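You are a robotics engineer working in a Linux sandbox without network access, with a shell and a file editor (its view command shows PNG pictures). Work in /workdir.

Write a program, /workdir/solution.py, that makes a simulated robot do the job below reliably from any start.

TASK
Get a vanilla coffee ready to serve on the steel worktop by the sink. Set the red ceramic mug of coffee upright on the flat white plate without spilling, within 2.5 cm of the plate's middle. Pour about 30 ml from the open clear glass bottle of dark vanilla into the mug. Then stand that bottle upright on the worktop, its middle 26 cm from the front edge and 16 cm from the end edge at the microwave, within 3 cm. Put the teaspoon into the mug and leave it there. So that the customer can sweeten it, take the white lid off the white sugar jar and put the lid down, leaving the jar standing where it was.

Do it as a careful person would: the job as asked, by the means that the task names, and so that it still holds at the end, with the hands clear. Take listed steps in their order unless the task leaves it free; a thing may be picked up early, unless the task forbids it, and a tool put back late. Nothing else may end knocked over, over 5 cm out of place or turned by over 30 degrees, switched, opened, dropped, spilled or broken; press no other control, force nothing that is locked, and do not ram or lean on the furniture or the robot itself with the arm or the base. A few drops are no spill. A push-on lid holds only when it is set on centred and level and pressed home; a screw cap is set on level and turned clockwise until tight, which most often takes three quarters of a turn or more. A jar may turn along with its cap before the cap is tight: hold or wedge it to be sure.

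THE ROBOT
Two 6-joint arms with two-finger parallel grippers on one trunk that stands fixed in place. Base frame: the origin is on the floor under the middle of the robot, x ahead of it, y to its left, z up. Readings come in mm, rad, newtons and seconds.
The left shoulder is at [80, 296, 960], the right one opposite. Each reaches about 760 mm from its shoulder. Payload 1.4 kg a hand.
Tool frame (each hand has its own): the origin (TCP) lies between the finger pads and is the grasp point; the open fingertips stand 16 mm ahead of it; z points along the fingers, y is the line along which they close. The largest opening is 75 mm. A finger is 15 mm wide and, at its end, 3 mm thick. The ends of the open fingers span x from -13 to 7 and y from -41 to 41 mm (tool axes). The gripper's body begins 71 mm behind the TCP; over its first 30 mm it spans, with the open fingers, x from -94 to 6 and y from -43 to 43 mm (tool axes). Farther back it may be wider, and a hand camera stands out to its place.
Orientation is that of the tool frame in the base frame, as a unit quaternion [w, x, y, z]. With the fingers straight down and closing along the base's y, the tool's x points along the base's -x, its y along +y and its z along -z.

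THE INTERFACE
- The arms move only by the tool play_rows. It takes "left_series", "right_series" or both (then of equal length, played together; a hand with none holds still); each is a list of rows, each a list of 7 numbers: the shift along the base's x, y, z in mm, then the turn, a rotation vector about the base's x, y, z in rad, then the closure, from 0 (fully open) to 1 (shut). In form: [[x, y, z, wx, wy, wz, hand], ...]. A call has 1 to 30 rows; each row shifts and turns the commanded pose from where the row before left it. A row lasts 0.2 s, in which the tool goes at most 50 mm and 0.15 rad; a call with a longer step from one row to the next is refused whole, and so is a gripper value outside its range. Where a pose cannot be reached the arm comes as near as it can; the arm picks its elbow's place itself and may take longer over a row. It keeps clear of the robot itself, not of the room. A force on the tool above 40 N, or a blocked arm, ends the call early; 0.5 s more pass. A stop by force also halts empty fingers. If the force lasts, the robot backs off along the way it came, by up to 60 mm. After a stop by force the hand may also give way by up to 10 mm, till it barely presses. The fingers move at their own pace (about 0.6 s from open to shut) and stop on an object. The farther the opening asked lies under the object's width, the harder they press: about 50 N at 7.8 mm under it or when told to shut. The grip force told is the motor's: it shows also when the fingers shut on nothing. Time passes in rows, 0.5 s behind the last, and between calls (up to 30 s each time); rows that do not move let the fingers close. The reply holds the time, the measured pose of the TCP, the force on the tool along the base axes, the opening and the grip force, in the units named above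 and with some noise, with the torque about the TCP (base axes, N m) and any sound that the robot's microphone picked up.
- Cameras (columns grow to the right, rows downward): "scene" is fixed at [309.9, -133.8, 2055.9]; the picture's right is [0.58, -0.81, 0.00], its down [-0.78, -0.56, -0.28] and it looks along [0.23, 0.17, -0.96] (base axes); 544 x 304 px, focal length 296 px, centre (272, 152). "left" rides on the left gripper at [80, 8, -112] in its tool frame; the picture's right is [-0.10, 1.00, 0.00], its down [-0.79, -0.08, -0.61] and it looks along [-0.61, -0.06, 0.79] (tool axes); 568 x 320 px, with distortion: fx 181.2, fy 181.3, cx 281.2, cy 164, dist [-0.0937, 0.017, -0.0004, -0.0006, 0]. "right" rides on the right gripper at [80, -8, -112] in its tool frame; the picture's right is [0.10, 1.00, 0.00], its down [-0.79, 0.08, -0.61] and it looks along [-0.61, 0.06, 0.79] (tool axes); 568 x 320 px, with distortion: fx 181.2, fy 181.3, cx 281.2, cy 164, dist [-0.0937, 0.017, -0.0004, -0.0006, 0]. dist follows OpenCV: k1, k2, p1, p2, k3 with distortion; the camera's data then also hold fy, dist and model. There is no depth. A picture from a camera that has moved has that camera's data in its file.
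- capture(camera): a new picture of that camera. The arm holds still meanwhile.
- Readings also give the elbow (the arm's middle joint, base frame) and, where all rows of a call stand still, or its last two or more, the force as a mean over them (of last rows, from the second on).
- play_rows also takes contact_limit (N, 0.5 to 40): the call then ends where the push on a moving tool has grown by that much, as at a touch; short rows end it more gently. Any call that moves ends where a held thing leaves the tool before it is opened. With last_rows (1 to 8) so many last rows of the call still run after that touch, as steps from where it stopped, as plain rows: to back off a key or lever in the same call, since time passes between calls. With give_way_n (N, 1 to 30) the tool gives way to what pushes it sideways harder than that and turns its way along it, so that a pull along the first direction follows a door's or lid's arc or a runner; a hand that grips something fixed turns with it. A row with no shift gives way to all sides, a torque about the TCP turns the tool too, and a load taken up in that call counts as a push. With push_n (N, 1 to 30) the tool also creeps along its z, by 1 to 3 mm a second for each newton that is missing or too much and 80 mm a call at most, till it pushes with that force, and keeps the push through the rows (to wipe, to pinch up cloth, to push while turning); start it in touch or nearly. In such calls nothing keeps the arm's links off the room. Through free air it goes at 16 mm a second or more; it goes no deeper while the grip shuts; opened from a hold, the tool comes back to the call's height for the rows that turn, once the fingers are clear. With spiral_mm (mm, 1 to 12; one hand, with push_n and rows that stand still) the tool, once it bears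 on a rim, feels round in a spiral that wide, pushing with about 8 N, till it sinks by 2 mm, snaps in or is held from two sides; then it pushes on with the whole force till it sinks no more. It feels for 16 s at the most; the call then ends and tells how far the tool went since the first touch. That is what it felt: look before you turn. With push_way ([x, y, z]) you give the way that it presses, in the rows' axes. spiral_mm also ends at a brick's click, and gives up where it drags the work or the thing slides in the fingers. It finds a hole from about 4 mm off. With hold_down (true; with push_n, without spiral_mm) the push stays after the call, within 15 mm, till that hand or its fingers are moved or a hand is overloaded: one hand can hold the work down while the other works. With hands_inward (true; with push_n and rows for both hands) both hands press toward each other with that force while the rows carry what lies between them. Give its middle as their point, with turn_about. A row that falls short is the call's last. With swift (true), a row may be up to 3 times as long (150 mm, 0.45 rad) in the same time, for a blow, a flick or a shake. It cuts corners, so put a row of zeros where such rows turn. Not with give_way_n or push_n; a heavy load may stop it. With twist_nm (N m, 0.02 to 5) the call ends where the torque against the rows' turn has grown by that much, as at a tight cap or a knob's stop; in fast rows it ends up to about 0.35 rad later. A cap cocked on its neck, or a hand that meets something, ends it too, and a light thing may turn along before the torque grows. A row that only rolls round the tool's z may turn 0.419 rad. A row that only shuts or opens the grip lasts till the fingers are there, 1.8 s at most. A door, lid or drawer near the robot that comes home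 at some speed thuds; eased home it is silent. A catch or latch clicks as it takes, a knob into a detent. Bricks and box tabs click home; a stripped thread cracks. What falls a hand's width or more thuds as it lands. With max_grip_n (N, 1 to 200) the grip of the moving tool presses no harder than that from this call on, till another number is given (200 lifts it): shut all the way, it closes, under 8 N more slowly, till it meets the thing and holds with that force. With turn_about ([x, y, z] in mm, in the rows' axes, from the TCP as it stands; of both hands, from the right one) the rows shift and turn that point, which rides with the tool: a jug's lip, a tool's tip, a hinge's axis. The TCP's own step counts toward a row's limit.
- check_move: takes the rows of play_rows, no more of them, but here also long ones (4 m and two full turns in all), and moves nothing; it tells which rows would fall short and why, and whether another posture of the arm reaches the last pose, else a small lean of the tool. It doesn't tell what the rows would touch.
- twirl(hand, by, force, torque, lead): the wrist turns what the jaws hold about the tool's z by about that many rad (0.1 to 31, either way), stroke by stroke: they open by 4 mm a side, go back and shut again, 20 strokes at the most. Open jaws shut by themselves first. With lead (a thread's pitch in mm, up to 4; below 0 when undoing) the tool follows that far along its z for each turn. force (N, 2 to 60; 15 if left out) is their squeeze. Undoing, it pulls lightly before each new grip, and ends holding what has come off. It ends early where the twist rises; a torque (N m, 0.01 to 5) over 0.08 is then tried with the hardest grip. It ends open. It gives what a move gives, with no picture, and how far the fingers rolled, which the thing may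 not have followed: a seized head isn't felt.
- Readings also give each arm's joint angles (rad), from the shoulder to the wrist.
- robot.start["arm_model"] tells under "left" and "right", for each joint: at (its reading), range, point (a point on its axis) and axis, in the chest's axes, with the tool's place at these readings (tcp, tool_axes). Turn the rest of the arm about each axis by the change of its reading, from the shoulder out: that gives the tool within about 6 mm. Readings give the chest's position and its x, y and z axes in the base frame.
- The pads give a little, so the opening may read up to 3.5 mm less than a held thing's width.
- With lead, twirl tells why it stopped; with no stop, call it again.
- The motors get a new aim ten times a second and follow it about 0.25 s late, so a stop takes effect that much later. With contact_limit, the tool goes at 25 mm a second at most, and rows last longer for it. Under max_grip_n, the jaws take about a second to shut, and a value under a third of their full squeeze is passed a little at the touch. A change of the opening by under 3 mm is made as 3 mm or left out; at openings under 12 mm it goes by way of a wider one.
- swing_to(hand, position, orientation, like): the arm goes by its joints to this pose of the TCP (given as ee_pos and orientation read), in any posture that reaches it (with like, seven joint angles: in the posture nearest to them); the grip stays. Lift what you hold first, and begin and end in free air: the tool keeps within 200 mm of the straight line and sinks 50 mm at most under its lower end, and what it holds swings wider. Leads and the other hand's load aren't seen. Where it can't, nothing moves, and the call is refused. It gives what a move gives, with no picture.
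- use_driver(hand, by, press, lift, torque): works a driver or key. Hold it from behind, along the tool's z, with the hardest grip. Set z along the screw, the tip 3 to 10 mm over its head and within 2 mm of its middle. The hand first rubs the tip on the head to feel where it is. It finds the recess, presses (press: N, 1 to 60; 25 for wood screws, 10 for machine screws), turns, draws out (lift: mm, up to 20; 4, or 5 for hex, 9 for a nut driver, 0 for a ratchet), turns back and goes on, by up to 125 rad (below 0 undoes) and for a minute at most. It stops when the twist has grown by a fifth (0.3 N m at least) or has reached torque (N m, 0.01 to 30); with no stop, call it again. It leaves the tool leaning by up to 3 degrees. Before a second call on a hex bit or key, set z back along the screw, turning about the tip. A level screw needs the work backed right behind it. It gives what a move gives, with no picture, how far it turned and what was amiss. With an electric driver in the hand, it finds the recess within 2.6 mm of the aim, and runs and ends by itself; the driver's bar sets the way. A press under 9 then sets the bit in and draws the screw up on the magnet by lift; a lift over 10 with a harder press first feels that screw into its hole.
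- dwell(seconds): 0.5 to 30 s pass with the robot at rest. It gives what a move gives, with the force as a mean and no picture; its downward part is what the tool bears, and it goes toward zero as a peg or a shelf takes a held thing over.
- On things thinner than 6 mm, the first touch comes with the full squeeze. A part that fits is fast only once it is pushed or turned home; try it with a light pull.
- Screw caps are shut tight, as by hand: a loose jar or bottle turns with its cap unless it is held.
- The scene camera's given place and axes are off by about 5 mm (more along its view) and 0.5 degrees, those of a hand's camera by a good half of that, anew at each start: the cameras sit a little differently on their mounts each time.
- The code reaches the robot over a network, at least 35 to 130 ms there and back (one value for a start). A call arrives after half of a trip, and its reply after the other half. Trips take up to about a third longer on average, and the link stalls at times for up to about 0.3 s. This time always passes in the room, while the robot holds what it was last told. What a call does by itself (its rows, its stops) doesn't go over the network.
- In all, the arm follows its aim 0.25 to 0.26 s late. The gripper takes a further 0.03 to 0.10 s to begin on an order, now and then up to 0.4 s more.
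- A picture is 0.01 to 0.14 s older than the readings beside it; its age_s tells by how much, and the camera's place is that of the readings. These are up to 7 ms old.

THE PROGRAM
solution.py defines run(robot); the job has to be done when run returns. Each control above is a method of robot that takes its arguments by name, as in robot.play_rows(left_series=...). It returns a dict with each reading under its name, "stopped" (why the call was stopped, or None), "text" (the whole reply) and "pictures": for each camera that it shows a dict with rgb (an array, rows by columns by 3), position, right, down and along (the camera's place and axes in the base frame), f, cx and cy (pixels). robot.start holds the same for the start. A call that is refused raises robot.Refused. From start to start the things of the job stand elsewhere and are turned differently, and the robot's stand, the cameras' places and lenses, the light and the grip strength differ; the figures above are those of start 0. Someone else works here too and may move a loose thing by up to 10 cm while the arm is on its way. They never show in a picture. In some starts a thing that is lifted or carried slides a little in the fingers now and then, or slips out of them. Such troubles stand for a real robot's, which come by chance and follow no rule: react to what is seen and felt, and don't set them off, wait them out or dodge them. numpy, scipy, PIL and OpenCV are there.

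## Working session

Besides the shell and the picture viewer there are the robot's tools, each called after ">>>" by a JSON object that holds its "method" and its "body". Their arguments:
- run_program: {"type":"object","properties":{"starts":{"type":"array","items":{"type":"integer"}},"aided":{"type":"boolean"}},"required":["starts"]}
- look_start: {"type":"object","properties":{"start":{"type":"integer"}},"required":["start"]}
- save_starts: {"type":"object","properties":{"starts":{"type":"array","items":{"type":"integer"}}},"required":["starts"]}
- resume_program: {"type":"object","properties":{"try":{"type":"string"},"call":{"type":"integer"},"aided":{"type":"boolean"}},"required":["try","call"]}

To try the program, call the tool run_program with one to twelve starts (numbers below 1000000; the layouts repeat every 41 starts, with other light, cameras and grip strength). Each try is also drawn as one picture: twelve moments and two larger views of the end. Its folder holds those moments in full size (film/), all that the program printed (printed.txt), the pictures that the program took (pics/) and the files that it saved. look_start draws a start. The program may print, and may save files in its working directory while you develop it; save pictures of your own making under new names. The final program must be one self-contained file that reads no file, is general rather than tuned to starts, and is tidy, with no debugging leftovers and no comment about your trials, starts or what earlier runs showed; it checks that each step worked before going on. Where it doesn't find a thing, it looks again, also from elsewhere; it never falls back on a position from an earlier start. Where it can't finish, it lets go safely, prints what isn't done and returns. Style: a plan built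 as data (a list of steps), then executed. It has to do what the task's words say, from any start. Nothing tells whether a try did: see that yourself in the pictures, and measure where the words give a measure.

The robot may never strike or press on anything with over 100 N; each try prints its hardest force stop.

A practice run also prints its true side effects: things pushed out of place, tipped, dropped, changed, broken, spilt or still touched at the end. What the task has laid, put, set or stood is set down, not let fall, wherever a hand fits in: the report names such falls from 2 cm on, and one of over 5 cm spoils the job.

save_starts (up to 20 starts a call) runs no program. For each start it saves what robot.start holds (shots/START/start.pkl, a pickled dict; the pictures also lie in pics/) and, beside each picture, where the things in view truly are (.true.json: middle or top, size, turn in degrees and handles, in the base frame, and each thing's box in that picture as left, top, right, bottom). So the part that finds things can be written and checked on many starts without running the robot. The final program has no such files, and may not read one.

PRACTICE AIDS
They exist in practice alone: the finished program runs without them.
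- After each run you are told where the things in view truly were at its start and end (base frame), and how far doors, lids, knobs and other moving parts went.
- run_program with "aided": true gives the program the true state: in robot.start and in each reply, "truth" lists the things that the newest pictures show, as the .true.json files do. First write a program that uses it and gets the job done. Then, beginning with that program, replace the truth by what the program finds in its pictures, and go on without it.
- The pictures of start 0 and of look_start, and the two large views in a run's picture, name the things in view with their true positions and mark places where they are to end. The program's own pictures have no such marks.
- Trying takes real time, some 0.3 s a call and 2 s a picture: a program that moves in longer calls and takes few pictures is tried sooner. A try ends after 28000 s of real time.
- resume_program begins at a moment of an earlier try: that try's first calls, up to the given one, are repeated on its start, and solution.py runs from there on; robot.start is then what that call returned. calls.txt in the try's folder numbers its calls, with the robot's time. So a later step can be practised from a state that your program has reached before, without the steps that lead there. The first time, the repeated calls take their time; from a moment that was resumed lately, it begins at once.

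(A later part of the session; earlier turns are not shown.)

```bash
cd /workdir && cat src/c_see.py
```

```text
# ---------------------------------------------------------------- pictures

TOP = 910.0     # the worktop's height


class Camera:
    """A camera and its errors: its turn and shift on the mount, then its arm's joint offsets."""

    def __init__(self, name, arm=None):
        self.name, self.arm = name, arm
        self.spread = np.array([0.2] * 3 + [2] * 3 + [0.6, 0.7, 0.9, 2, 2.5, 3] if arm else
                               [0.4] * 3 + [4, 4, 8])
        self.errors = np.zeros(len(self.spread))

    def correct(self, change):
        self.errors = self.errors + change
        if self.arm:
            self.arm.offsets = self.errors[6:]

    def locate(self, told):
        """The true pose for a told one, and how each error turns it and shifts it."""
        frames = []
        if self.arm:
            read = solve_joints(self.name, told @ inv(self.arm.mount))[0]
            frames = joint_frames(self.name, read + self.arm.misreading(read))
            told = frames[-1] @ self.arm.mount
        pose = told @ shift(*self.errors[3:6]) @ twist(self.errors[:3])
        axes = [frame[:3, axis] for frame, axis in zip(frames, JOINT_AXES)]
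        swings = [np.radians(np.cross(axis, origin(pose) - origin(frame)))
                  for axis, frame in zip(axes, frames)]
        return (pose, np.column_stack([pose[:3, :3], np.zeros((3, 3))] + axes),
                np.column_stack([np.zeros((3, 3)), pose[:3, :3]] + swings))


class View:
    """One picture with its camera's pose, its edges and its colours."""

    def __init__(self, camera, picture, screens):
        self.camera, self.told = camera, camera_pose(picture)
        self.focal = np.array([picture["f"], picture.get("fy", picture["f"])])
        self.centre = np.array([picture["cx"], picture["cy"]])
        self.lens = np.array(picture.get("dist", np.zeros(5)), float)
        self.rgb = picture["rgb"].astype(np.float32)
        self.height, self.width = self.rgb.shape[:2]
        self.locate()
        self.rays = self.pixel_rays(4)
        self.screened = self.range_map(screens)
        self.edges, self.colours = edge_map(self.rgb), colour_maps(self.rgb)
        self.segments = self.lines()
        self.shadows = {}       # thing: its range map

    def locate(self):
        self.pose, self.turns, self.shifts = self.camera.locate(self.told)

    def pixel_rays(self, step):
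        rows, across = np.mgrid[:self.height:step, :self.width:step] + (step - 1) / 2
        matrix = np.column_stack([np.vstack([np.diag(self.focal), (0, 0)]), (*self.centre, 1)])
        flat = cv2.undistortPointsIter(columns(across, rows).reshape(-1, 1, 2), matrix, self.lens,
                                       None, None, (cv2.TERM_CRITERIA_COUNT, 30, 0))
        rays = columns(*flat.reshape(*rows.shape, 2).transpose(2, 0, 1), 1)
        return rays / norm(rays, axis=-1, keepdims=True)

    def range_map(self, balls):
        """For every fourth pixel, how far it is to the nearest of the balls."""
        balls = placed(inv(self.pose), balls)
        balls = balls[norm(balls[:, :3], axis=1) > balls[:, 3] + 10]
        along = self.rays @ balls[:, :3].T
        hit = (along > 0) & ((balls[:, :3] ** 2).sum(1) - along ** 2 < (balls[:, 3] + 3) ** 2)
        ranges = np.where(hit, along, 1e4).min(-1, initial=1e4).astype(np.float32)
        return cv2.erode(cv2.morphologyEx(ranges, cv2.MORPH_OPEN, np.ones((5, 5))), np.ones((2, 2)))

    def project(self, points):
        """The pixel columns and rows of points that are given in the camera's frame."""
        depth = np.maximum(points[..., 2], 1)
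        x, y = np.clip(points[..., 0] / depth, -4, 4), np.clip(points[..., 1] / depth, -4, 4)
        k1, k2, p1, p2, k3 = self.lens
        square = x * x + y * y
        gain = 1 + square * (k1 + square * (k2 + square * k3)) + 2 * (p1 * y + p2 * x)
        return (self.focal[0] * (x * gain + p2 * square) + self.centre[0],
                self.focal[1] * (y * gain + p1 * square) + self.centre[1])

    def shows(self, points, across, rows, ranges):
        inside = (across > 2) & (across < self.width - 3) & (rows > 2) & (rows < self.height - 3)
        screen = ranges[np.clip(rows / 4, 0, ranges.shape[0] - 1).astype(int),
                        np.clip(across / 4, 0, ranges.shape[1] - 1).astype(int)]
        return inside & (points[..., 2] > 20) & (screen ** 2 > np.einsum("...i,...i", points, points))

    def lines(self):
        """The straight edges: their planes' normals, their middles' rays, their lengths in px."""
        focal = 1.1 * self.focal[0]
        half = np.array([self.width, self.height]) * (0.67 if self.lens.any() else 0.55)
        rows, across = np.mgrid[-half[1]:half[1], -half[0]:half[0]]
        grey = sampled(cv2.GaussianBlur(self.rgb.mean(2), (0, 0), 0.5),
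                       *self.project(columns(across, rows, focal)))
        light = np.log(grey + 25)
        detail = np.tanh(4 * (light - cv2.GaussianBlur(light, (0, 0), 6)))
        found = cv2.createLineSegmentDetector().detect((128 + 126 * detail).astype(np.uint8))[0]
        ends = (np.zeros((0, 2, 2)) if found is None else found.reshape(-1, 2, 2)) - half
        lengths = norm(ends[:, 0] - ends[:, 1], axis=1)
        rays = columns(ends[..., 0], ends[..., 1], focal)
        middles = rays.mean(1) / norm(rays.mean(1), axis=1, keepdims=True)
        normals = np.cross(rays[:, 0], rays[:, 1])
        keep = (lengths > 12) & self.shows(5000 * middles, *self.project(5000 * middles), self.screened)
        return normals[keep] / norm(normals[keep], axis=1, keepdims=True), middles[keep], lengths[keep]

    def squareness(self, slack):
        """The turn by which the straight edges miss the base's axes, and how firmly they tell it."""
        normals, middles, lengths = self.segments
        normals = normals @ self.pose[:3, :3].T
        sines = np.sqrt(np.maximum(1 - (middles @ self.pose[:3, :3].T) ** 2, 0.05))
        line, axis = np.arange(len(normals)), np.abs(normals / sines).argmin(1)
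        miss = np.degrees(normals / sines)[line, axis]
        slope = np.cross(normals, np.eye(3)[axis]) / sines[line, axis, None]
        weight = (np.minimum(lengths, 120) / 19 / (1 + (miss / np.hypot(slack, 15 / lengths)) ** 2)) ** 2
        doubt = inv(slope.T @ (slope * weight[:, None]) + 1e-6 * np.eye(3))
        return doubt @ slope.T @ (weight * miss), inv(doubt + 0.25 ** 2 * np.eye(3))


def sampled(image, across, rows):
    """The image's values at a two-dimensional array of places."""
    return cv2.remap(image, across.astype(np.float32), rows.astype(np.float32),
                     cv2.INTER_LINEAR, borderMode=cv2.BORDER_REPLICATE)


def edge_map(rgb):
    """Per pixel, the edge's strength times (cos, sin) of twice its normal's angle."""
    light = np.log(cv2.GaussianBlur(rgb, (0, 0), 0.6) + 20)
    dx, dy = (cv2.Scharr(light, cv2.CV_32F, *order) / 32 for order in ((1, 0), (0, 1)))
    doubled = np.dstack([(dx * dx - dy * dy).mean(2), (2 * dx * dy).mean(2)])
    strength = np.sqrt(norm(doubled, axis=2, keepdims=True)) + 1e-6
    sharp = doubled / (strength * (strength + 0.035))
    return 0.6 * sharp + 0.6 * cv2.GaussianBlur(sharp, (0, 0), 1.8)


def colour_maps(rgb):
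    """Per pixel, how well (0 to 1) it fits each colour's name."""
    smooth = cv2.GaussianBlur(rgb, (0, 0), 0.7) + 8
    level = smooth.mean(2)
    plain = (level > 50) & (level < 235)
    cast = np.median((smooth / level[..., None])[plain], axis=0) if plain.any() else np.ones(3)
    red, green, blue = np.log(smooth / cast.astype(np.float32)).transpose(2, 0, 1)
    light = np.log(level) - cv2.blur(np.log(level), (61, 61))
    speck = np.maximum(*(cv2.morphologyEx(np.log(level), kind, np.ones((13, 13)))
                         for kind in (cv2.MORPH_TOPHAT, cv2.MORPH_BLACKHAT)))

    def rising(value, low, high):
        return np.clip((value - low) / (high - low), 0, 1)

    tinted = rising(np.maximum(np.abs(red - green), np.abs(green - blue)), 0.12, 0.3)
    return {"red": rising(red - np.maximum(green, blue), 0.3, 0.7),
            "green": rising(green - np.maximum(red, blue), 0.15, 0.45),
            "beige": rising(green - blue, 0.04, 0.16) * (1 - rising(np.abs(red - green), 0.15, 0.3)),
            "white": rising(light, -0.3, 0.5) * (1 - tinted),
            "dark": rising(-light, 0.1, 0.8),
            "speck": cv2.GaussianBlur(rising(speck, 0.06, 0.25), (0, 0), 0.8)}


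# ---------------------------------------------------------------- the things' shapes

@dataclass(frozen=True)
class Round:
    """A thing that is round about its z, with its foot at z = 0."""
    profile: tuple          # (height, radius) from the foot up
    rims: tuple             # (height, radius) of circles that show from above
    bands: tuple            # (height, radius) of circles that show on the near side
    colour: str
    coloured: tuple         # between these heights
    weight: float = 0.0     # N

    @property
    def height(self):
        return self.profile[-1][0]

    @property
    def radius(self):
        return max(radius for _, radius in self.profile)

    def radius_at(self, height):
        return np.interp(height, *zip(*self.profile))

    def posts(self):
        """Upright cylinders that enclose it, as (x, y, top, radius)."""
        tops = (0.75 * self.height, self.height) if self.profile[-1][1] < 0.5 * self.radius else (self.height,)
        return columns(0, 0, tops, (self.radius, 0.7 * self.radius)[:len(tops)])

    def balls(self):
        """Balls that fill it."""
        size = min(self.radius, self.height / 2, 16)
        balls = []
        for height in np.linspace(size, self.height - size, int(np.ceil(self.height / size / 1.5))):
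            radius = self.radius_at(height + size / 2)
            for ring in np.arange(max(radius - size, 0), -1e-6, -2.5 * size):
                angles = np.linspace(0, 360, int(ring / 3.5) + 1, endpoint=False)
                balls.append(columns(ring * cos(angles), ring * sin(angles), height, min(size, radius)))
        return np.vstack(balls)

    def outline(self, eye, fine):
        """Points and tangents of the edges seen from the eye, and which of them face it."""
        toward, away, up = bearing(eye[:, :1], eye[:, 1:2]), norm(eye[:, :2], axis=1)[:, None], eye[:, 2:]
        parts = []
        count = int(self.height / 14 * fine) if self.height > 25 else 0
        heights = (np.arange(count) + 0.5) / max(count, 1) * self.height
        radii = self.radius_at(heights)
        slopes = (self.radius_at(heights + 2) - self.radius_at(heights - 2)) / 4
        graze = (radii + slopes * (up - heights)) / np.maximum(away, 1)
        for sign in (-1, 1):
            angle = toward + sign * np.degrees(np.arccos(np.clip(graze, -1, 1)))
            x, y = cos(angle), sin(angle)
            parts.append((columns(radii * x, radii * y, heights), columns(slopes * x, slopes * y, 1),
                          np.abs(graze) < 0.95))
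        for height, radius in self.rims + self.bands:
            count = int(np.clip(radius / 2.5, 8, 28) * fine)
            rim = (height, radius) in self.rims
            angle = np.linspace(-180, 180, count, endpoint=False) if rim else np.linspace(-70, 70, count // 2)
            x, y = cos(toward + angle), sin(toward + angle)
            facing = (away * cos(angle) > 1.3 * radius) | (rim & (up > height))
            parts.append((columns(radius * x, radius * y, height), columns(-y, x, 0), facing))
        return [np.concatenate(part, 1) for part in zip(*parts)]

    def patches(self, eye):
        """Points on its coloured surface, and points just beside it."""
        toward = bearing(eye[:, :1], eye[:, 1:2])
        if self.height < 25:
            heights, angles = combos([self.height], np.arange(0, 360, 45))
            on, off = 0.8 * self.radius, self.radius + 10
            beside = angles
        else:
            heights, angles = combos(np.linspace(*self.coloured, 3), [-40, -15, 15, 40])
            on, off = self.radius_at(heights), self.radius_at(heights) + 10
            beside = 90 * np.sign(angles)
        return (columns(on * cos(toward + angles), on * sin(toward + angles), heights),
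                columns(off * cos(toward + beside), off * sin(toward + beside), heights))


class Spoon:
    """The teaspoon: its bowl's middle is over the origin and its handle runs along -x."""
    # Along, half width and height of its edge, from the bowl's tip to the handle's end.
    edge = np.array([(22, 0, 10), (19, 7, 10), (10, 12.5, 9.5), (-3, 14.7, 9), (-16, 12.5, 9.5),
                     (-26, 5, 11.5), (-35, 2.7, 13), (-50, 3, 10.5), (-70, 3.3, 7), (-90, 4.2, 4),
                     (-112, 5.5, 2), (-118, 2, 2)], float)
    height, radius, colour, weight = 14, 15, "speck", 0.2

    def at(self, along):
        return np.array([np.interp(-along, -self.edge[:, 0], column) for column in self.edge.T]).T

    def posts(self):
        return np.array([(x, 0, 13, 8 if x < -20 else 15) for x in range(6, -118, -20)], float)

    def balls(self):
        along, width, height = self.at(np.array([12, 0, -12, *range(-28, -119, -11)])).T
        return columns(along, 0, np.maximum(height - 2, width * 0.8), np.maximum(width * 0.8, 4))

    def outline(self, eye, fine):
        along = np.concatenate([np.linspace(21, -23, 6 * fine), np.linspace(-34, -114, 7 * fine)])
        sides = np.array([(1, 1, 1), (1, -1, 1)])[:, None]
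        points = (self.at(along) * sides).reshape(-1, 3)
        tangents = ((self.at(along + 1) - self.at(along - 1)) * sides).reshape(-1, 3)
        return points, tangents / norm(tangents, axis=1)[:, None], np.ones((len(eye), len(points)))

    def patches(self, eye):
        on = [(16, 0), (7, 10), (7, -10), (-10, 10), (-10, -10), (-3, 0),
              (-35, 0), (-55, 0), (-75, 0), (-90, 0), (-102, 0), (-113, 0)]
        off = [(40, 0), (55, 0), (-138, 0), (-153, 0), (22, 30), (22, -30), (-20, 28), (-20, -28),
               (-60, 22), (-60, -22), (-105, 20), (-105, -20)]
        return (columns(along, across, self.at(along)[:, 2])
                for along, across in map(np.transpose, (on, off)))


JAR_BODY = ((0, 31), (5, 31.5), (42, 31.5), (57, 24.3), (85, 22.4), (118, 28.2))
SPOON_BOWL = Round(((0, 14), (7, 14)), (), (), "speck", (0, 7))
SHAPES = {
    "mug": Round(((0, 35), (6, 36), (95, 39.5)), ((95, 38),), ((1, 35),), "red", (15, 80), 4.8),
    "soap": Round(((0, 33), (123, 33), (141, 20), (153, 12), (190, 10)), (), ((0, 33),), "green", (8, 125)),
    "plate": Round(((0, 70), (20, 100)), ((19.5, 100),), (), "white", (0, 20)),
    "jar": Round(JAR_BODY + ((119.5, 33), (145, 33)), ((144.5, 32.5),), ((0, 31), (119.5, 33)),
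                 None, (90, 140), 2.2),
    "bowl": Round(((0, 36), (8, 36), (33, 62.5), (50, 69.5), (66, 75.5)), ((66, 75.5),), ((0, 36),),
                  None, (35, 62)),
    "bottle": Round(((0, 23.5), (4, 24.5), (90, 24.5), (110, 22), (128, 15), (140, 11.5), (154, 11.5)),
                    ((154, 11),), ((1, 23.5), (18.5, 24.5), (70, 24.5)), "beige", (25, 64), 2.1),
    "spoon": Spoon(),
    "cap": Round(((0, 14.5), (16, 14.5)), ((16, 14.5),), ((0, 14.5),), "dark", (0, 16)),
    "open jar": Round(JAR_BODY + ((135, 28.5),), ((135, 28),), ((0, 31),), None, (0, 0), 2.0),
    "lid": Round(((0, 33), (25.5, 33)), ((25, 32.5),), ((0, 33),), "white", (5, 22), 0.2),
}
MUG_RIM, MUG_FLOOR, PLATE_FLOOR, LID_SEAT = 95.0, 7.0, 9.0, 119.5      # heights
HANDLE_POSTS = np.array([(50, 0, 88, 11), (66, 0, 88, 11)], float)      # in the mug's frame
HANDLE_BALLS = np.array([(50, 0, 80, 9), (66, 0, 72, 9), (70, 0, 55, 9), (62, 0, 36, 9), (47, 0, 26, 9)], float)


def eye_in(local):
    """Where the camera is in a thing's frame, given that frame's poses in the camera's."""
    return -np.einsum("nij,ni->nj", local[:, :3, :3], origin(local))


def colour_fit(view, shape, poses, ranges):
    """How much better the shape's colour fits on it than beside it (up to 1), at each pose."""
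    if not shape.colour:
        return np.zeros(len(poses))
    local = inv(view.pose) @ poses
    on, off = (placed(local, patch) for patch in shape.patches(eye_in(local)))
    colour, pixels = view.colours[shape.colour], view.project(on)
    contrast = sampled(colour, *pixels) - sampled(colour, *view.project(off))
    return (contrast * view.shows(on, *pixels, ranges)).mean(1)


def edge_fit(view, shape, poses, ranges, fine=1):
    """The share of the shape's outline that lies on edges, and the share that would show."""
    local = inv(view.pose) @ poses
    points, tangents, facing = shape.outline(eye_in(local), fine)
    ahead, points = placed(local, points + tangents), placed(local, points)
    across, rows = view.project(points)
    dx, dy = np.subtract(view.project(ahead), (across, rows))
    edge = sampled(view.edges, across, rows)
    fit = (edge[..., 0] * (dy * dy - dx * dx) - edge[..., 1] * 2 * dx * dy) / (dx * dx + dy * dy + 1e-9)
    weight = facing * view.shows(points, across, rows, ranges) / np.maximum(facing.sum(1), 1)[:, None]
    return (weight * fit).sum(1), weight.sum(1)


def best_fit(score, spread, rounds=6, count=120):
    """The parameters that score best, sought by narrowing a cloud of trials around zero."""
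    random = np.random.default_rng(0)
    middle, cloud = np.zeros(len(spread)), np.diag(np.square(spread, dtype=float))
    for _ in range(rounds):
        trials = random.multivariate_normal(middle, cloud, count)
        best = trials[np.argsort(-score(trials))[:count // 8]]
        cloud = 0.8 * (best - middle).T @ (best - middle) / len(best) + 0.03 * cloud
        middle = best.mean(0)
    return middle


def worktop_edge(views, axis, places, span):
    """Where the plain worktop begins, going inward through the places along x or y (axis 0, 1)."""
    along, inward = np.meshgrid(np.linspace(*span, 80), places, indexing="ij")
    grid = columns(inward, along, TOP) if axis == 0 else columns(along, inward, TOP)
    votes = np.zeros(len(places))
    for view in views:
        points = placed(inv(view.pose), grid)
        pixels = view.project(points)
        light = np.log(sampled(view.rgb, *pixels).mean(2) + 15)
        step = np.tanh(ndimage.gaussian_filter1d(light, 1.5, axis=1, order=1) / 0.03)
        shown = view.shows(points, *pixels, view.screened)
        line = (step * shown).sum(0) / (shown.sum(0) + 15)
        beyond = np.roll(ndimage.maximum_filter1d(np.abs(line), 25), -20)
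        votes += ndimage.gaussian_filter1d(np.maximum(np.maximum(line, -0.6 * line) - beyond, 0), 2)
    return places[votes.argmax()]


def mug_bore(depth):
    """The mug's inner radius at a depth under its rim."""
    return 35.7 - 0.035 * depth


def coffee_depths(view, mug):
    """How far under the rim the dark coffee meets the pale far wall, all along it; NaN if hidden."""
    eye = origin(inv(mug) @ view.pose)
    depth, angle = np.meshgrid(np.arange(12, 75, 0.1), bearing(*-eye[:2]) + np.linspace(-60, 60, 61))
    wall = columns(mug_bore(depth) * cos(angle), mug_bore(depth) * sin(angle), MUG_RIM - depth)
    at_rim = wall + (eye - wall) * (depth / (eye[2] - wall[..., 2]))[..., None]
    points = placed(inv(view.pose) @ mug, wall)
    pixels = view.project(points)
    shown = (norm(at_rim[..., :2], axis=-1) < mug_bore(0) - 2) & view.shows(points, *pixels, view.screened)
    light = ndimage.gaussian_filter(sampled(view.rgb, *pixels).mean(2), (0.7, 3))
    mean = ndimage.uniform_filter1d(light, 40)
    above, below = np.roll(mean, 40, 1), np.roll(mean, -25, 1)
    edge = (light < 0.68 * above) & (below < 0.55 * above) & ndimage.minimum_filter1d(shown, 60) & (depth > 20)
    return np.where(edge.any(1), depth[0, edge.argmax(1)], np.nan)


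def coffee_gain(before, after):
    """How many ml lie between two readings of the coffee's depths."""
    both = ~np.isnan(before + after)
    if both.sum() < 8:
        raise Trouble("the coffee's level does not show")
    return np.median((np.pi * mug_bore((before + after) / 2) ** 2 * (before - after))[both]) / 1000
```

```bash
cd /workdir && cat src/d_world.py
```

```text
# ---------------------------------------------------------------- what stands where

# The things in the order in which they are sought, with the least score that counts as seen.
LEAST = {"plate": 0.4, "mug": 0.35, "soap": 0.22, "jar": 0.22, "open jar": 0.2, "bowl": 0.22,
         "bottle": 0.17, "lid": 0.25, "spoon": 0.45, "cap": 0.25}
LANDMARKS = ("plate", "mug", "soap", "jar", "bottle")


@dataclass(eq=False)
class Thing:
    """A thing for as long as it stays in one place."""
    name: str
    pose: np.ndarray
    seen: bool = False      # whether pictures bear this place out

    @property
    def shape(self):
        return SHAPES[self.name]

    @property
    def middle(self):
        return origin(self.pose @ shift(z=self.shape.height / 2))

    @property
    def upright(self):
        return self.pose[2, 2] > 0.9

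    def balls(self):
        return placed(self.pose, self.shape.balls())


class World:
    """Keeps the cameras' errors and the things' places in agreement with the pictures."""

    def __init__(self, robot, arms):
        self.robot, self.arms = robot, arms
        self.cameras = {name: Camera(name, arms.get(name)) for name in ("scene", *arms)}
        self.views = []         # the latest pictures
        self.things = {}        # by name; what a hand holds is not among them
        self.corner = None      # where the worktop's front edge meets its end edge
        self.kept_free = NO_BALLS       # room in which nothing is to be put aside

    def take(self, camera):
        picture = self.robot.capture(camera=camera)["pictures"][camera]
        return View(self.cameras[camera], picture, np.vstack([arm.balls() for arm in self.arms.values()]))

    def put(self, name, pose, seen=False):
        self.things[name] = Thing(name, pose, seen)

    def other(self, arm):
        return next(other for other in self.arms.values() if other is not arm)

    def on_worktop(self, x, y, margin):
        """Whether places lie this far inside the flat part between the microwave and the sink."""
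        depth, length = x - self.corner[0], self.corner[1] - y
        return ((depth > margin) & (depth < 570 - margin) & (length > margin) &
                ((length < 760 - margin) | (depth < 80 - margin)))

    def find_corner(self):
        front = worktop_edge(self.views, 0, np.arange(200, 700, 2.0), (-400, 200))
        end = worktop_edge(self.views, 1, np.arange(820, 0, -2.0), (front + 10, front + 400))
        self.corner = np.array([front, end])

    def find_all(self, names):
        """Seeks the things all over the worktop, and corrects the cameras by what they show."""
        if "spoon" in self.things:
            self.recheck(self.things["spoon"])
        before, sightings, names = self.things, [], names - ({"spoon"} if self.spoon_is_in() else set())
        self.things = {name: thing for name, thing in before.items() if name not in names}
        self.adjust([], (4, 3, 2, 1.5, 1, 0.7, 0.5, 0.4))
        self.find_corner()
        for name in (name for name in LEAST if name in names):
            pose, score = self.search(name, self.corner + (0, -850), self.corner + (610, 0))
            if name in before and name != "spoon":
                pose[:3, :3] = before[name].pose[:3, :3]
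            self.put(name, pose, score > LEAST[name])
            thing = self.things[name]
            if thing.seen and name in LANDMARKS:
                steps = [(view, self.sight(thing, view)) for view in self.views]
                sightings += [(thing, view, placed(inv(view.pose), thing.middle[None] + step)[0])
                              for view, step in steps if step is not None]
                self.adjust(sightings, (0.5, 0.4, 0.4))
        self.find_corner()
        self.find_handle()

    def adjust(self, sightings, slacks):
        """Corrects the cameras and the things' places together, by robust least squares."""
        cameras = list(self.cameras.values())
        ends = np.cumsum([0] + [len(camera.errors) for camera in cameras])
        slots = {camera: slice(*ends[index:index + 2]) for index, camera in enumerate(cameras)}
        things = list(dict.fromkeys(thing for thing, _, _ in sightings))
        spread = np.concatenate([camera.spread for camera in cameras] + [np.full(2 * len(things), 15.0)])
        for slack in slacks:
            errors = np.concatenate([camera.errors for camera in cameras] + [np.zeros(2 * len(things))])
            terms = []
            for view in self.views:
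                slope = np.zeros((3, len(spread)))
                slope[:, slots[view.camera]] = view.turns
                terms.append((slope, *view.squareness(slack)))
            for thing, view, sighting in sightings:
                ray = view.pose[:3, :3] @ sighting
                slope = np.zeros((3, len(spread)))
                slope[:, slots[view.camera]] = view.shifts + np.radians(np.cross(view.turns.T, ray).T)
                slope[:2, ends[-1] + 2 * things.index(thing):][:, :2] = -np.eye(2)
                miss, firm = origin(view.pose) + ray - thing.middle, firmness(view, thing, ray)
                terms.append((slope, miss, firm / (1 + miss @ firm @ miss / 9)))
            change = -np.linalg.solve(
                np.diag(spread ** -2) + sum(slope.T @ firm @ slope for slope, _, firm in terms),
                errors / spread ** 2 + sum(slope.T @ firm @ miss for slope, miss, firm in terms))
            for camera in cameras:
                camera.correct(change[slots[camera]])
            for thing, step in zip(things, change[ends[-1]:].reshape(-1, 2)):
                thing.pose = shift(*step) @ thing.pose
            for view in self.views:
                view.locate()

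    def ranges(self, view, name):
        """The view's range map of the arms and of all things but the named one."""
        others = [thing for thing in self.things.values() if thing.name != name]
        for thing in others:
            if thing not in view.shadows:
                view.shadows[thing] = view.range_map(thing.balls())
        shadows = np.min([view.screened + 1e4] + [view.shadows[thing] for thing in others], axis=0)
        if SHAPES[name].radius < 20:        # a small thing is lost next to a large one's outline
            shadows = cv2.erode(shadows, np.ones((3, 3))) - 60
        return np.minimum(view.screened, shadows)

    def shown(self, thing, view):
        """The share of the thing that the view would show."""
        return edge_fit(view, thing.shape, thing.pose[None], self.ranges(view, thing.name))[1][0]

    def scorer(self, name, views, fine=1):
        """A function that tells how well the views bear out the thing at each of some poses."""
        shape, ranges = SHAPES[name], [self.ranges(view, name) for view in views]

        def score(poses):
            fit, shown = np.sum([edge_fit(view, shape, poses, screen, fine)
                                 for view, screen in zip(views, ranges)], axis=0)
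            colour = sum(colour_fit(view, shape, poses, screen) for view, screen in zip(views, ranges))
            share = 0.67 if name == "spoon" else 0.33
            inside = self.on_worktop(poses[:, 0, 3], poses[:, 1, 3], -5) | (name != "spoon")
            return inside * 1.5 * ((1 - share) * fit + share * colour) / (0.7 * shown + 0.1 + 0.3 * len(views))
        return score

    def search(self, name, low, high):
        """The best pose for a thing between two corners of the worktop, and its score."""
        shape, score = SHAPES[name], self.scorer(name, self.views)
        x, y = combos(*(np.arange(start, end, 6.0) for start, end in zip(low, high)))
        poses, free = shift(x, y, TOP), self.on_worktop(x, y, -5)
        for other in self.things.values():
            distance = apart(poses, other.pose)
            if (name, other.name) == ("mug", "plate"):
                poses[distance < 80, 2, 3] += PLATE_FLOOR
            elif other.name not in (name, "spoon") and other.pose[2, 3] < TOP + 2:
                free &= distance > 0.8 * (shape.radius + other.shape.radius)
        poses = poses[free]
        if shape.colour:
            probe = SPOON_BOWL if name == "spoon" else shape
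            colour = sum(colour_fit(view, probe, poses, self.ranges(view, name)) for view in self.views)
            poses = poses[np.argsort(-colour)[:120 if name == "spoon" else 2000]]
        if name == "spoon":
            poses = (poses[:, None] @ turn(2, np.arange(0, 360, 6))).reshape(-1, 4, 4)
        scores = np.concatenate([score(part) for part in np.array_split(poses, len(poses) // 2000 + 1)])
        found = []
        for _ in range(4):
            pose = poses[scores.argmax()]
            scores[apart(poses, pose) < 20] = -1
            found.append(self.polish(name, self.views, pose))
        return max(found, key=lambda pair: pair[1])

    def polish(self, name, views, pose):
        """The best pose close to the given one, and its score."""
        score = self.scorer(name, views, 2)

        def moved(trials):
            return shift(*trials.T[:2]) @ pose @ turn(2, trials.T[2] * (name == "spoon"))
        pose = moved(best_fit(lambda trials: score(moved(trials)), [4] * 3, 4, 64))
        return pose, score(pose[None])[0]

    def sight(self, thing, view):
        """The step from the thing's place to where this one view puts it; None if it does not show."""
        if self.shown(thing, view) < 0.55:
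            return None
        return step_to_fit(view, thing.shape, thing.pose, self.ranges(view, thing.name), 0)

    def regauge(self, arm):
        """Corrects the arm's grasp by where its own camera shows the foot of the held thing."""
        view, pose = self.take(arm.side), arm.held_pose
        ranges = view.range_map(arm_balls(arm.side, arm.joints, arm.opening))
        step = step_to_fit(view, SHAPES[arm.held], pose, ranges, 0.7)
        if step is not None:
            arm.grasp = arm.grasp.moved(shift(*-step @ pose[:3, :3]))

    def close_up(self, thing, view):
        """The thing's pose as the hand with this camera will meet it; None if it does not show."""
        step = self.sight(thing, view)
        if step is None:
            return None
        firm = firmness(view, thing, thing.middle - origin(view.pose))
        return shift(*np.linalg.solve(firm + np.eye(3) / 9, firm @ step)) @ thing.pose

    def beside_mug(self, view):
        """The view's range map with the mug's body blotted out."""
        return np.where(view.range_map(self.things["mug"].balls()) < 1e4, 0, view.screened)

    def find_handle(self):
        """Turns the mug to where red stands out from its body."""
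        mug, angles = self.things["mug"], np.arange(0, 360, 5)
        votes = 0.15 * cos(angles)
        for view in self.views:
            points = placed(inv(view.pose) @ mug.pose @ turn(2, angles), HANDLE_BALLS[:, :3])
            pixels = view.project(points)
            votes += (sampled(view.colours["red"], *pixels) * view.shows(points, *pixels, self.beside_mug(view))).mean(1)
        votes = ndimage.gaussian_filter1d(votes, 1, mode="wrap")
        mug.pose = mug.pose @ turn(2, angles[votes.argmax()])

    def spoon_is_in(self):
        return "spoon" in self.things and self.things["spoon"].seen and not self.things["spoon"].upright

    def spoon_stands_out(self):
        """How well (0 to 1) the latest pictures show a thin rod that leans out over the mug's rim."""
        way, out, lean = combos(np.arange(0, 360, 3), (28, 32, 36, 40), (18, 25, 32))
        mug = self.things["mug"].pose
        rods, votes = mug @ turn(2, way) @ shift(out, 0, MUG_RIM) @ turn(1, lean), 0
        for view in self.views:
            points = placed(inv(view.pose) @ rods, columns(0, 0, np.arange(12, 37, 4)))
            aside = np.cross(points, points[:, -1:] - points[:, :1])
            aside *= 10 / norm(aside, axis=-1, keepdims=True)
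            one, on, other = (np.log(sampled(view.rgb, *view.project(points + sign * aside)).mean(2) + 20)
                              for sign in (-1, 0, 1))
            ridge = np.maximum(np.minimum(one, other) - on, 0.5 * (on - np.maximum(one, other)))
            red = sampled(view.colours["red"], *view.project(points))
            shown = view.shows(points, *view.project(points), self.beside_mug(view))
            votes += (np.clip(ridge / 0.3, 0, 1) * shown * (1 - red)).mean(1) / len(self.views)
        return votes.max()

    def recheck(self, thing):
        """Follows a thing by the latest pictures; tells whether it is no longer where it was."""
        if not thing.upright:
            thing.seen = thing.seen or self.spoon_stands_out() > 0.5
            return False
        name, place = thing.name, origin(thing.pose)[:2]
        views = [view for view in self.views if self.shown(thing, view) > 0.5]
        if not views:
            return False
        pose, score = self.polish(name, views, thing.pose)
        if score < 1.5 * LEAST[name]:
            elsewhere, better = self.search(name, place - 125, place + 125)
            if better > max(1.3 * score, LEAST[name]):
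                pose, score = elsewhere, better
                if name != "spoon":
                    pose[:3, :3] = thing.pose[:3, :3]
        was_seen, thing.seen = thing.seen, score > LEAST[name]
        if thing.seen and apart(pose, thing.pose) > (8 if was_seen else 0):
            self.put(name, pose, True)
        return thing.seen and apart(pose, thing.pose) > 8

    def look(self, first="scene", enough=None):
        """Tells whether anything was moved; it stops at a picture that plainly shows the thing named."""
        self.views = []
        for camera in sorted(self.cameras, key=lambda camera: camera != first):
            self.views.append(self.take(camera))
            if enough and self.plainly_there(self.things[enough], self.views[-1]):
                return False
        moved = [self.recheck(thing) for thing in list(self.things.values())]
        if "mug" in self.things:
            self.find_handle()
        return any(moved)

    def plainly_there(self, thing, view):
        if self.shown(thing, view) < 0.5:
            return False
        pose, score = self.polish(thing.name, [view], thing.pose)
        return score > 1.5 * LEAST[thing.name] and apart(pose, thing.pose) < 8

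    def latest(self, camera):
        return next(view for view in self.views if view.camera.name == camera)


def step_to_fit(view, shape, pose, ranges, lean):
    """The step of a shape's foot that fits it to the view, if any does; it may also lean a little."""
    def score(trials):
        x, y, z, forward, sideways = trials.T
        poses = shift(x, y, z) @ pose @ turn(0, lean * forward) @ turn(1, lean * sideways)
        fit, shown = edge_fit(view, shape, poses, ranges, 2)
        return (fit / np.maximum(shown, 0.6) + 0.3 * colour_fit(view, shape, poses, ranges)
                - 0.004 * ((trials / 5) ** 2).sum(1))
    best = best_fit(score, [5] * 5, *((8, 200) if lean else (6, 120)))
    return best[:3] if score(best[None])[0] > 0.3 else None


def firmness(view, thing, ray):
    """How firmly a sighting along this ray fixes a thing: well across the ray, less along it."""
    distance = norm(ray)
    pixel = distance / view.focal[0]
    across = np.hypot(0.5 * pixel, 0.7)
    along = np.hypot(0.5 * pixel / thing.shape.radius, 0.015) * distance
    lengthwise = np.outer(ray, ray) / distance ** 2
    return (np.eye(3) - lengthwise) / across ** 2 + lengthwise / along ** 2
```

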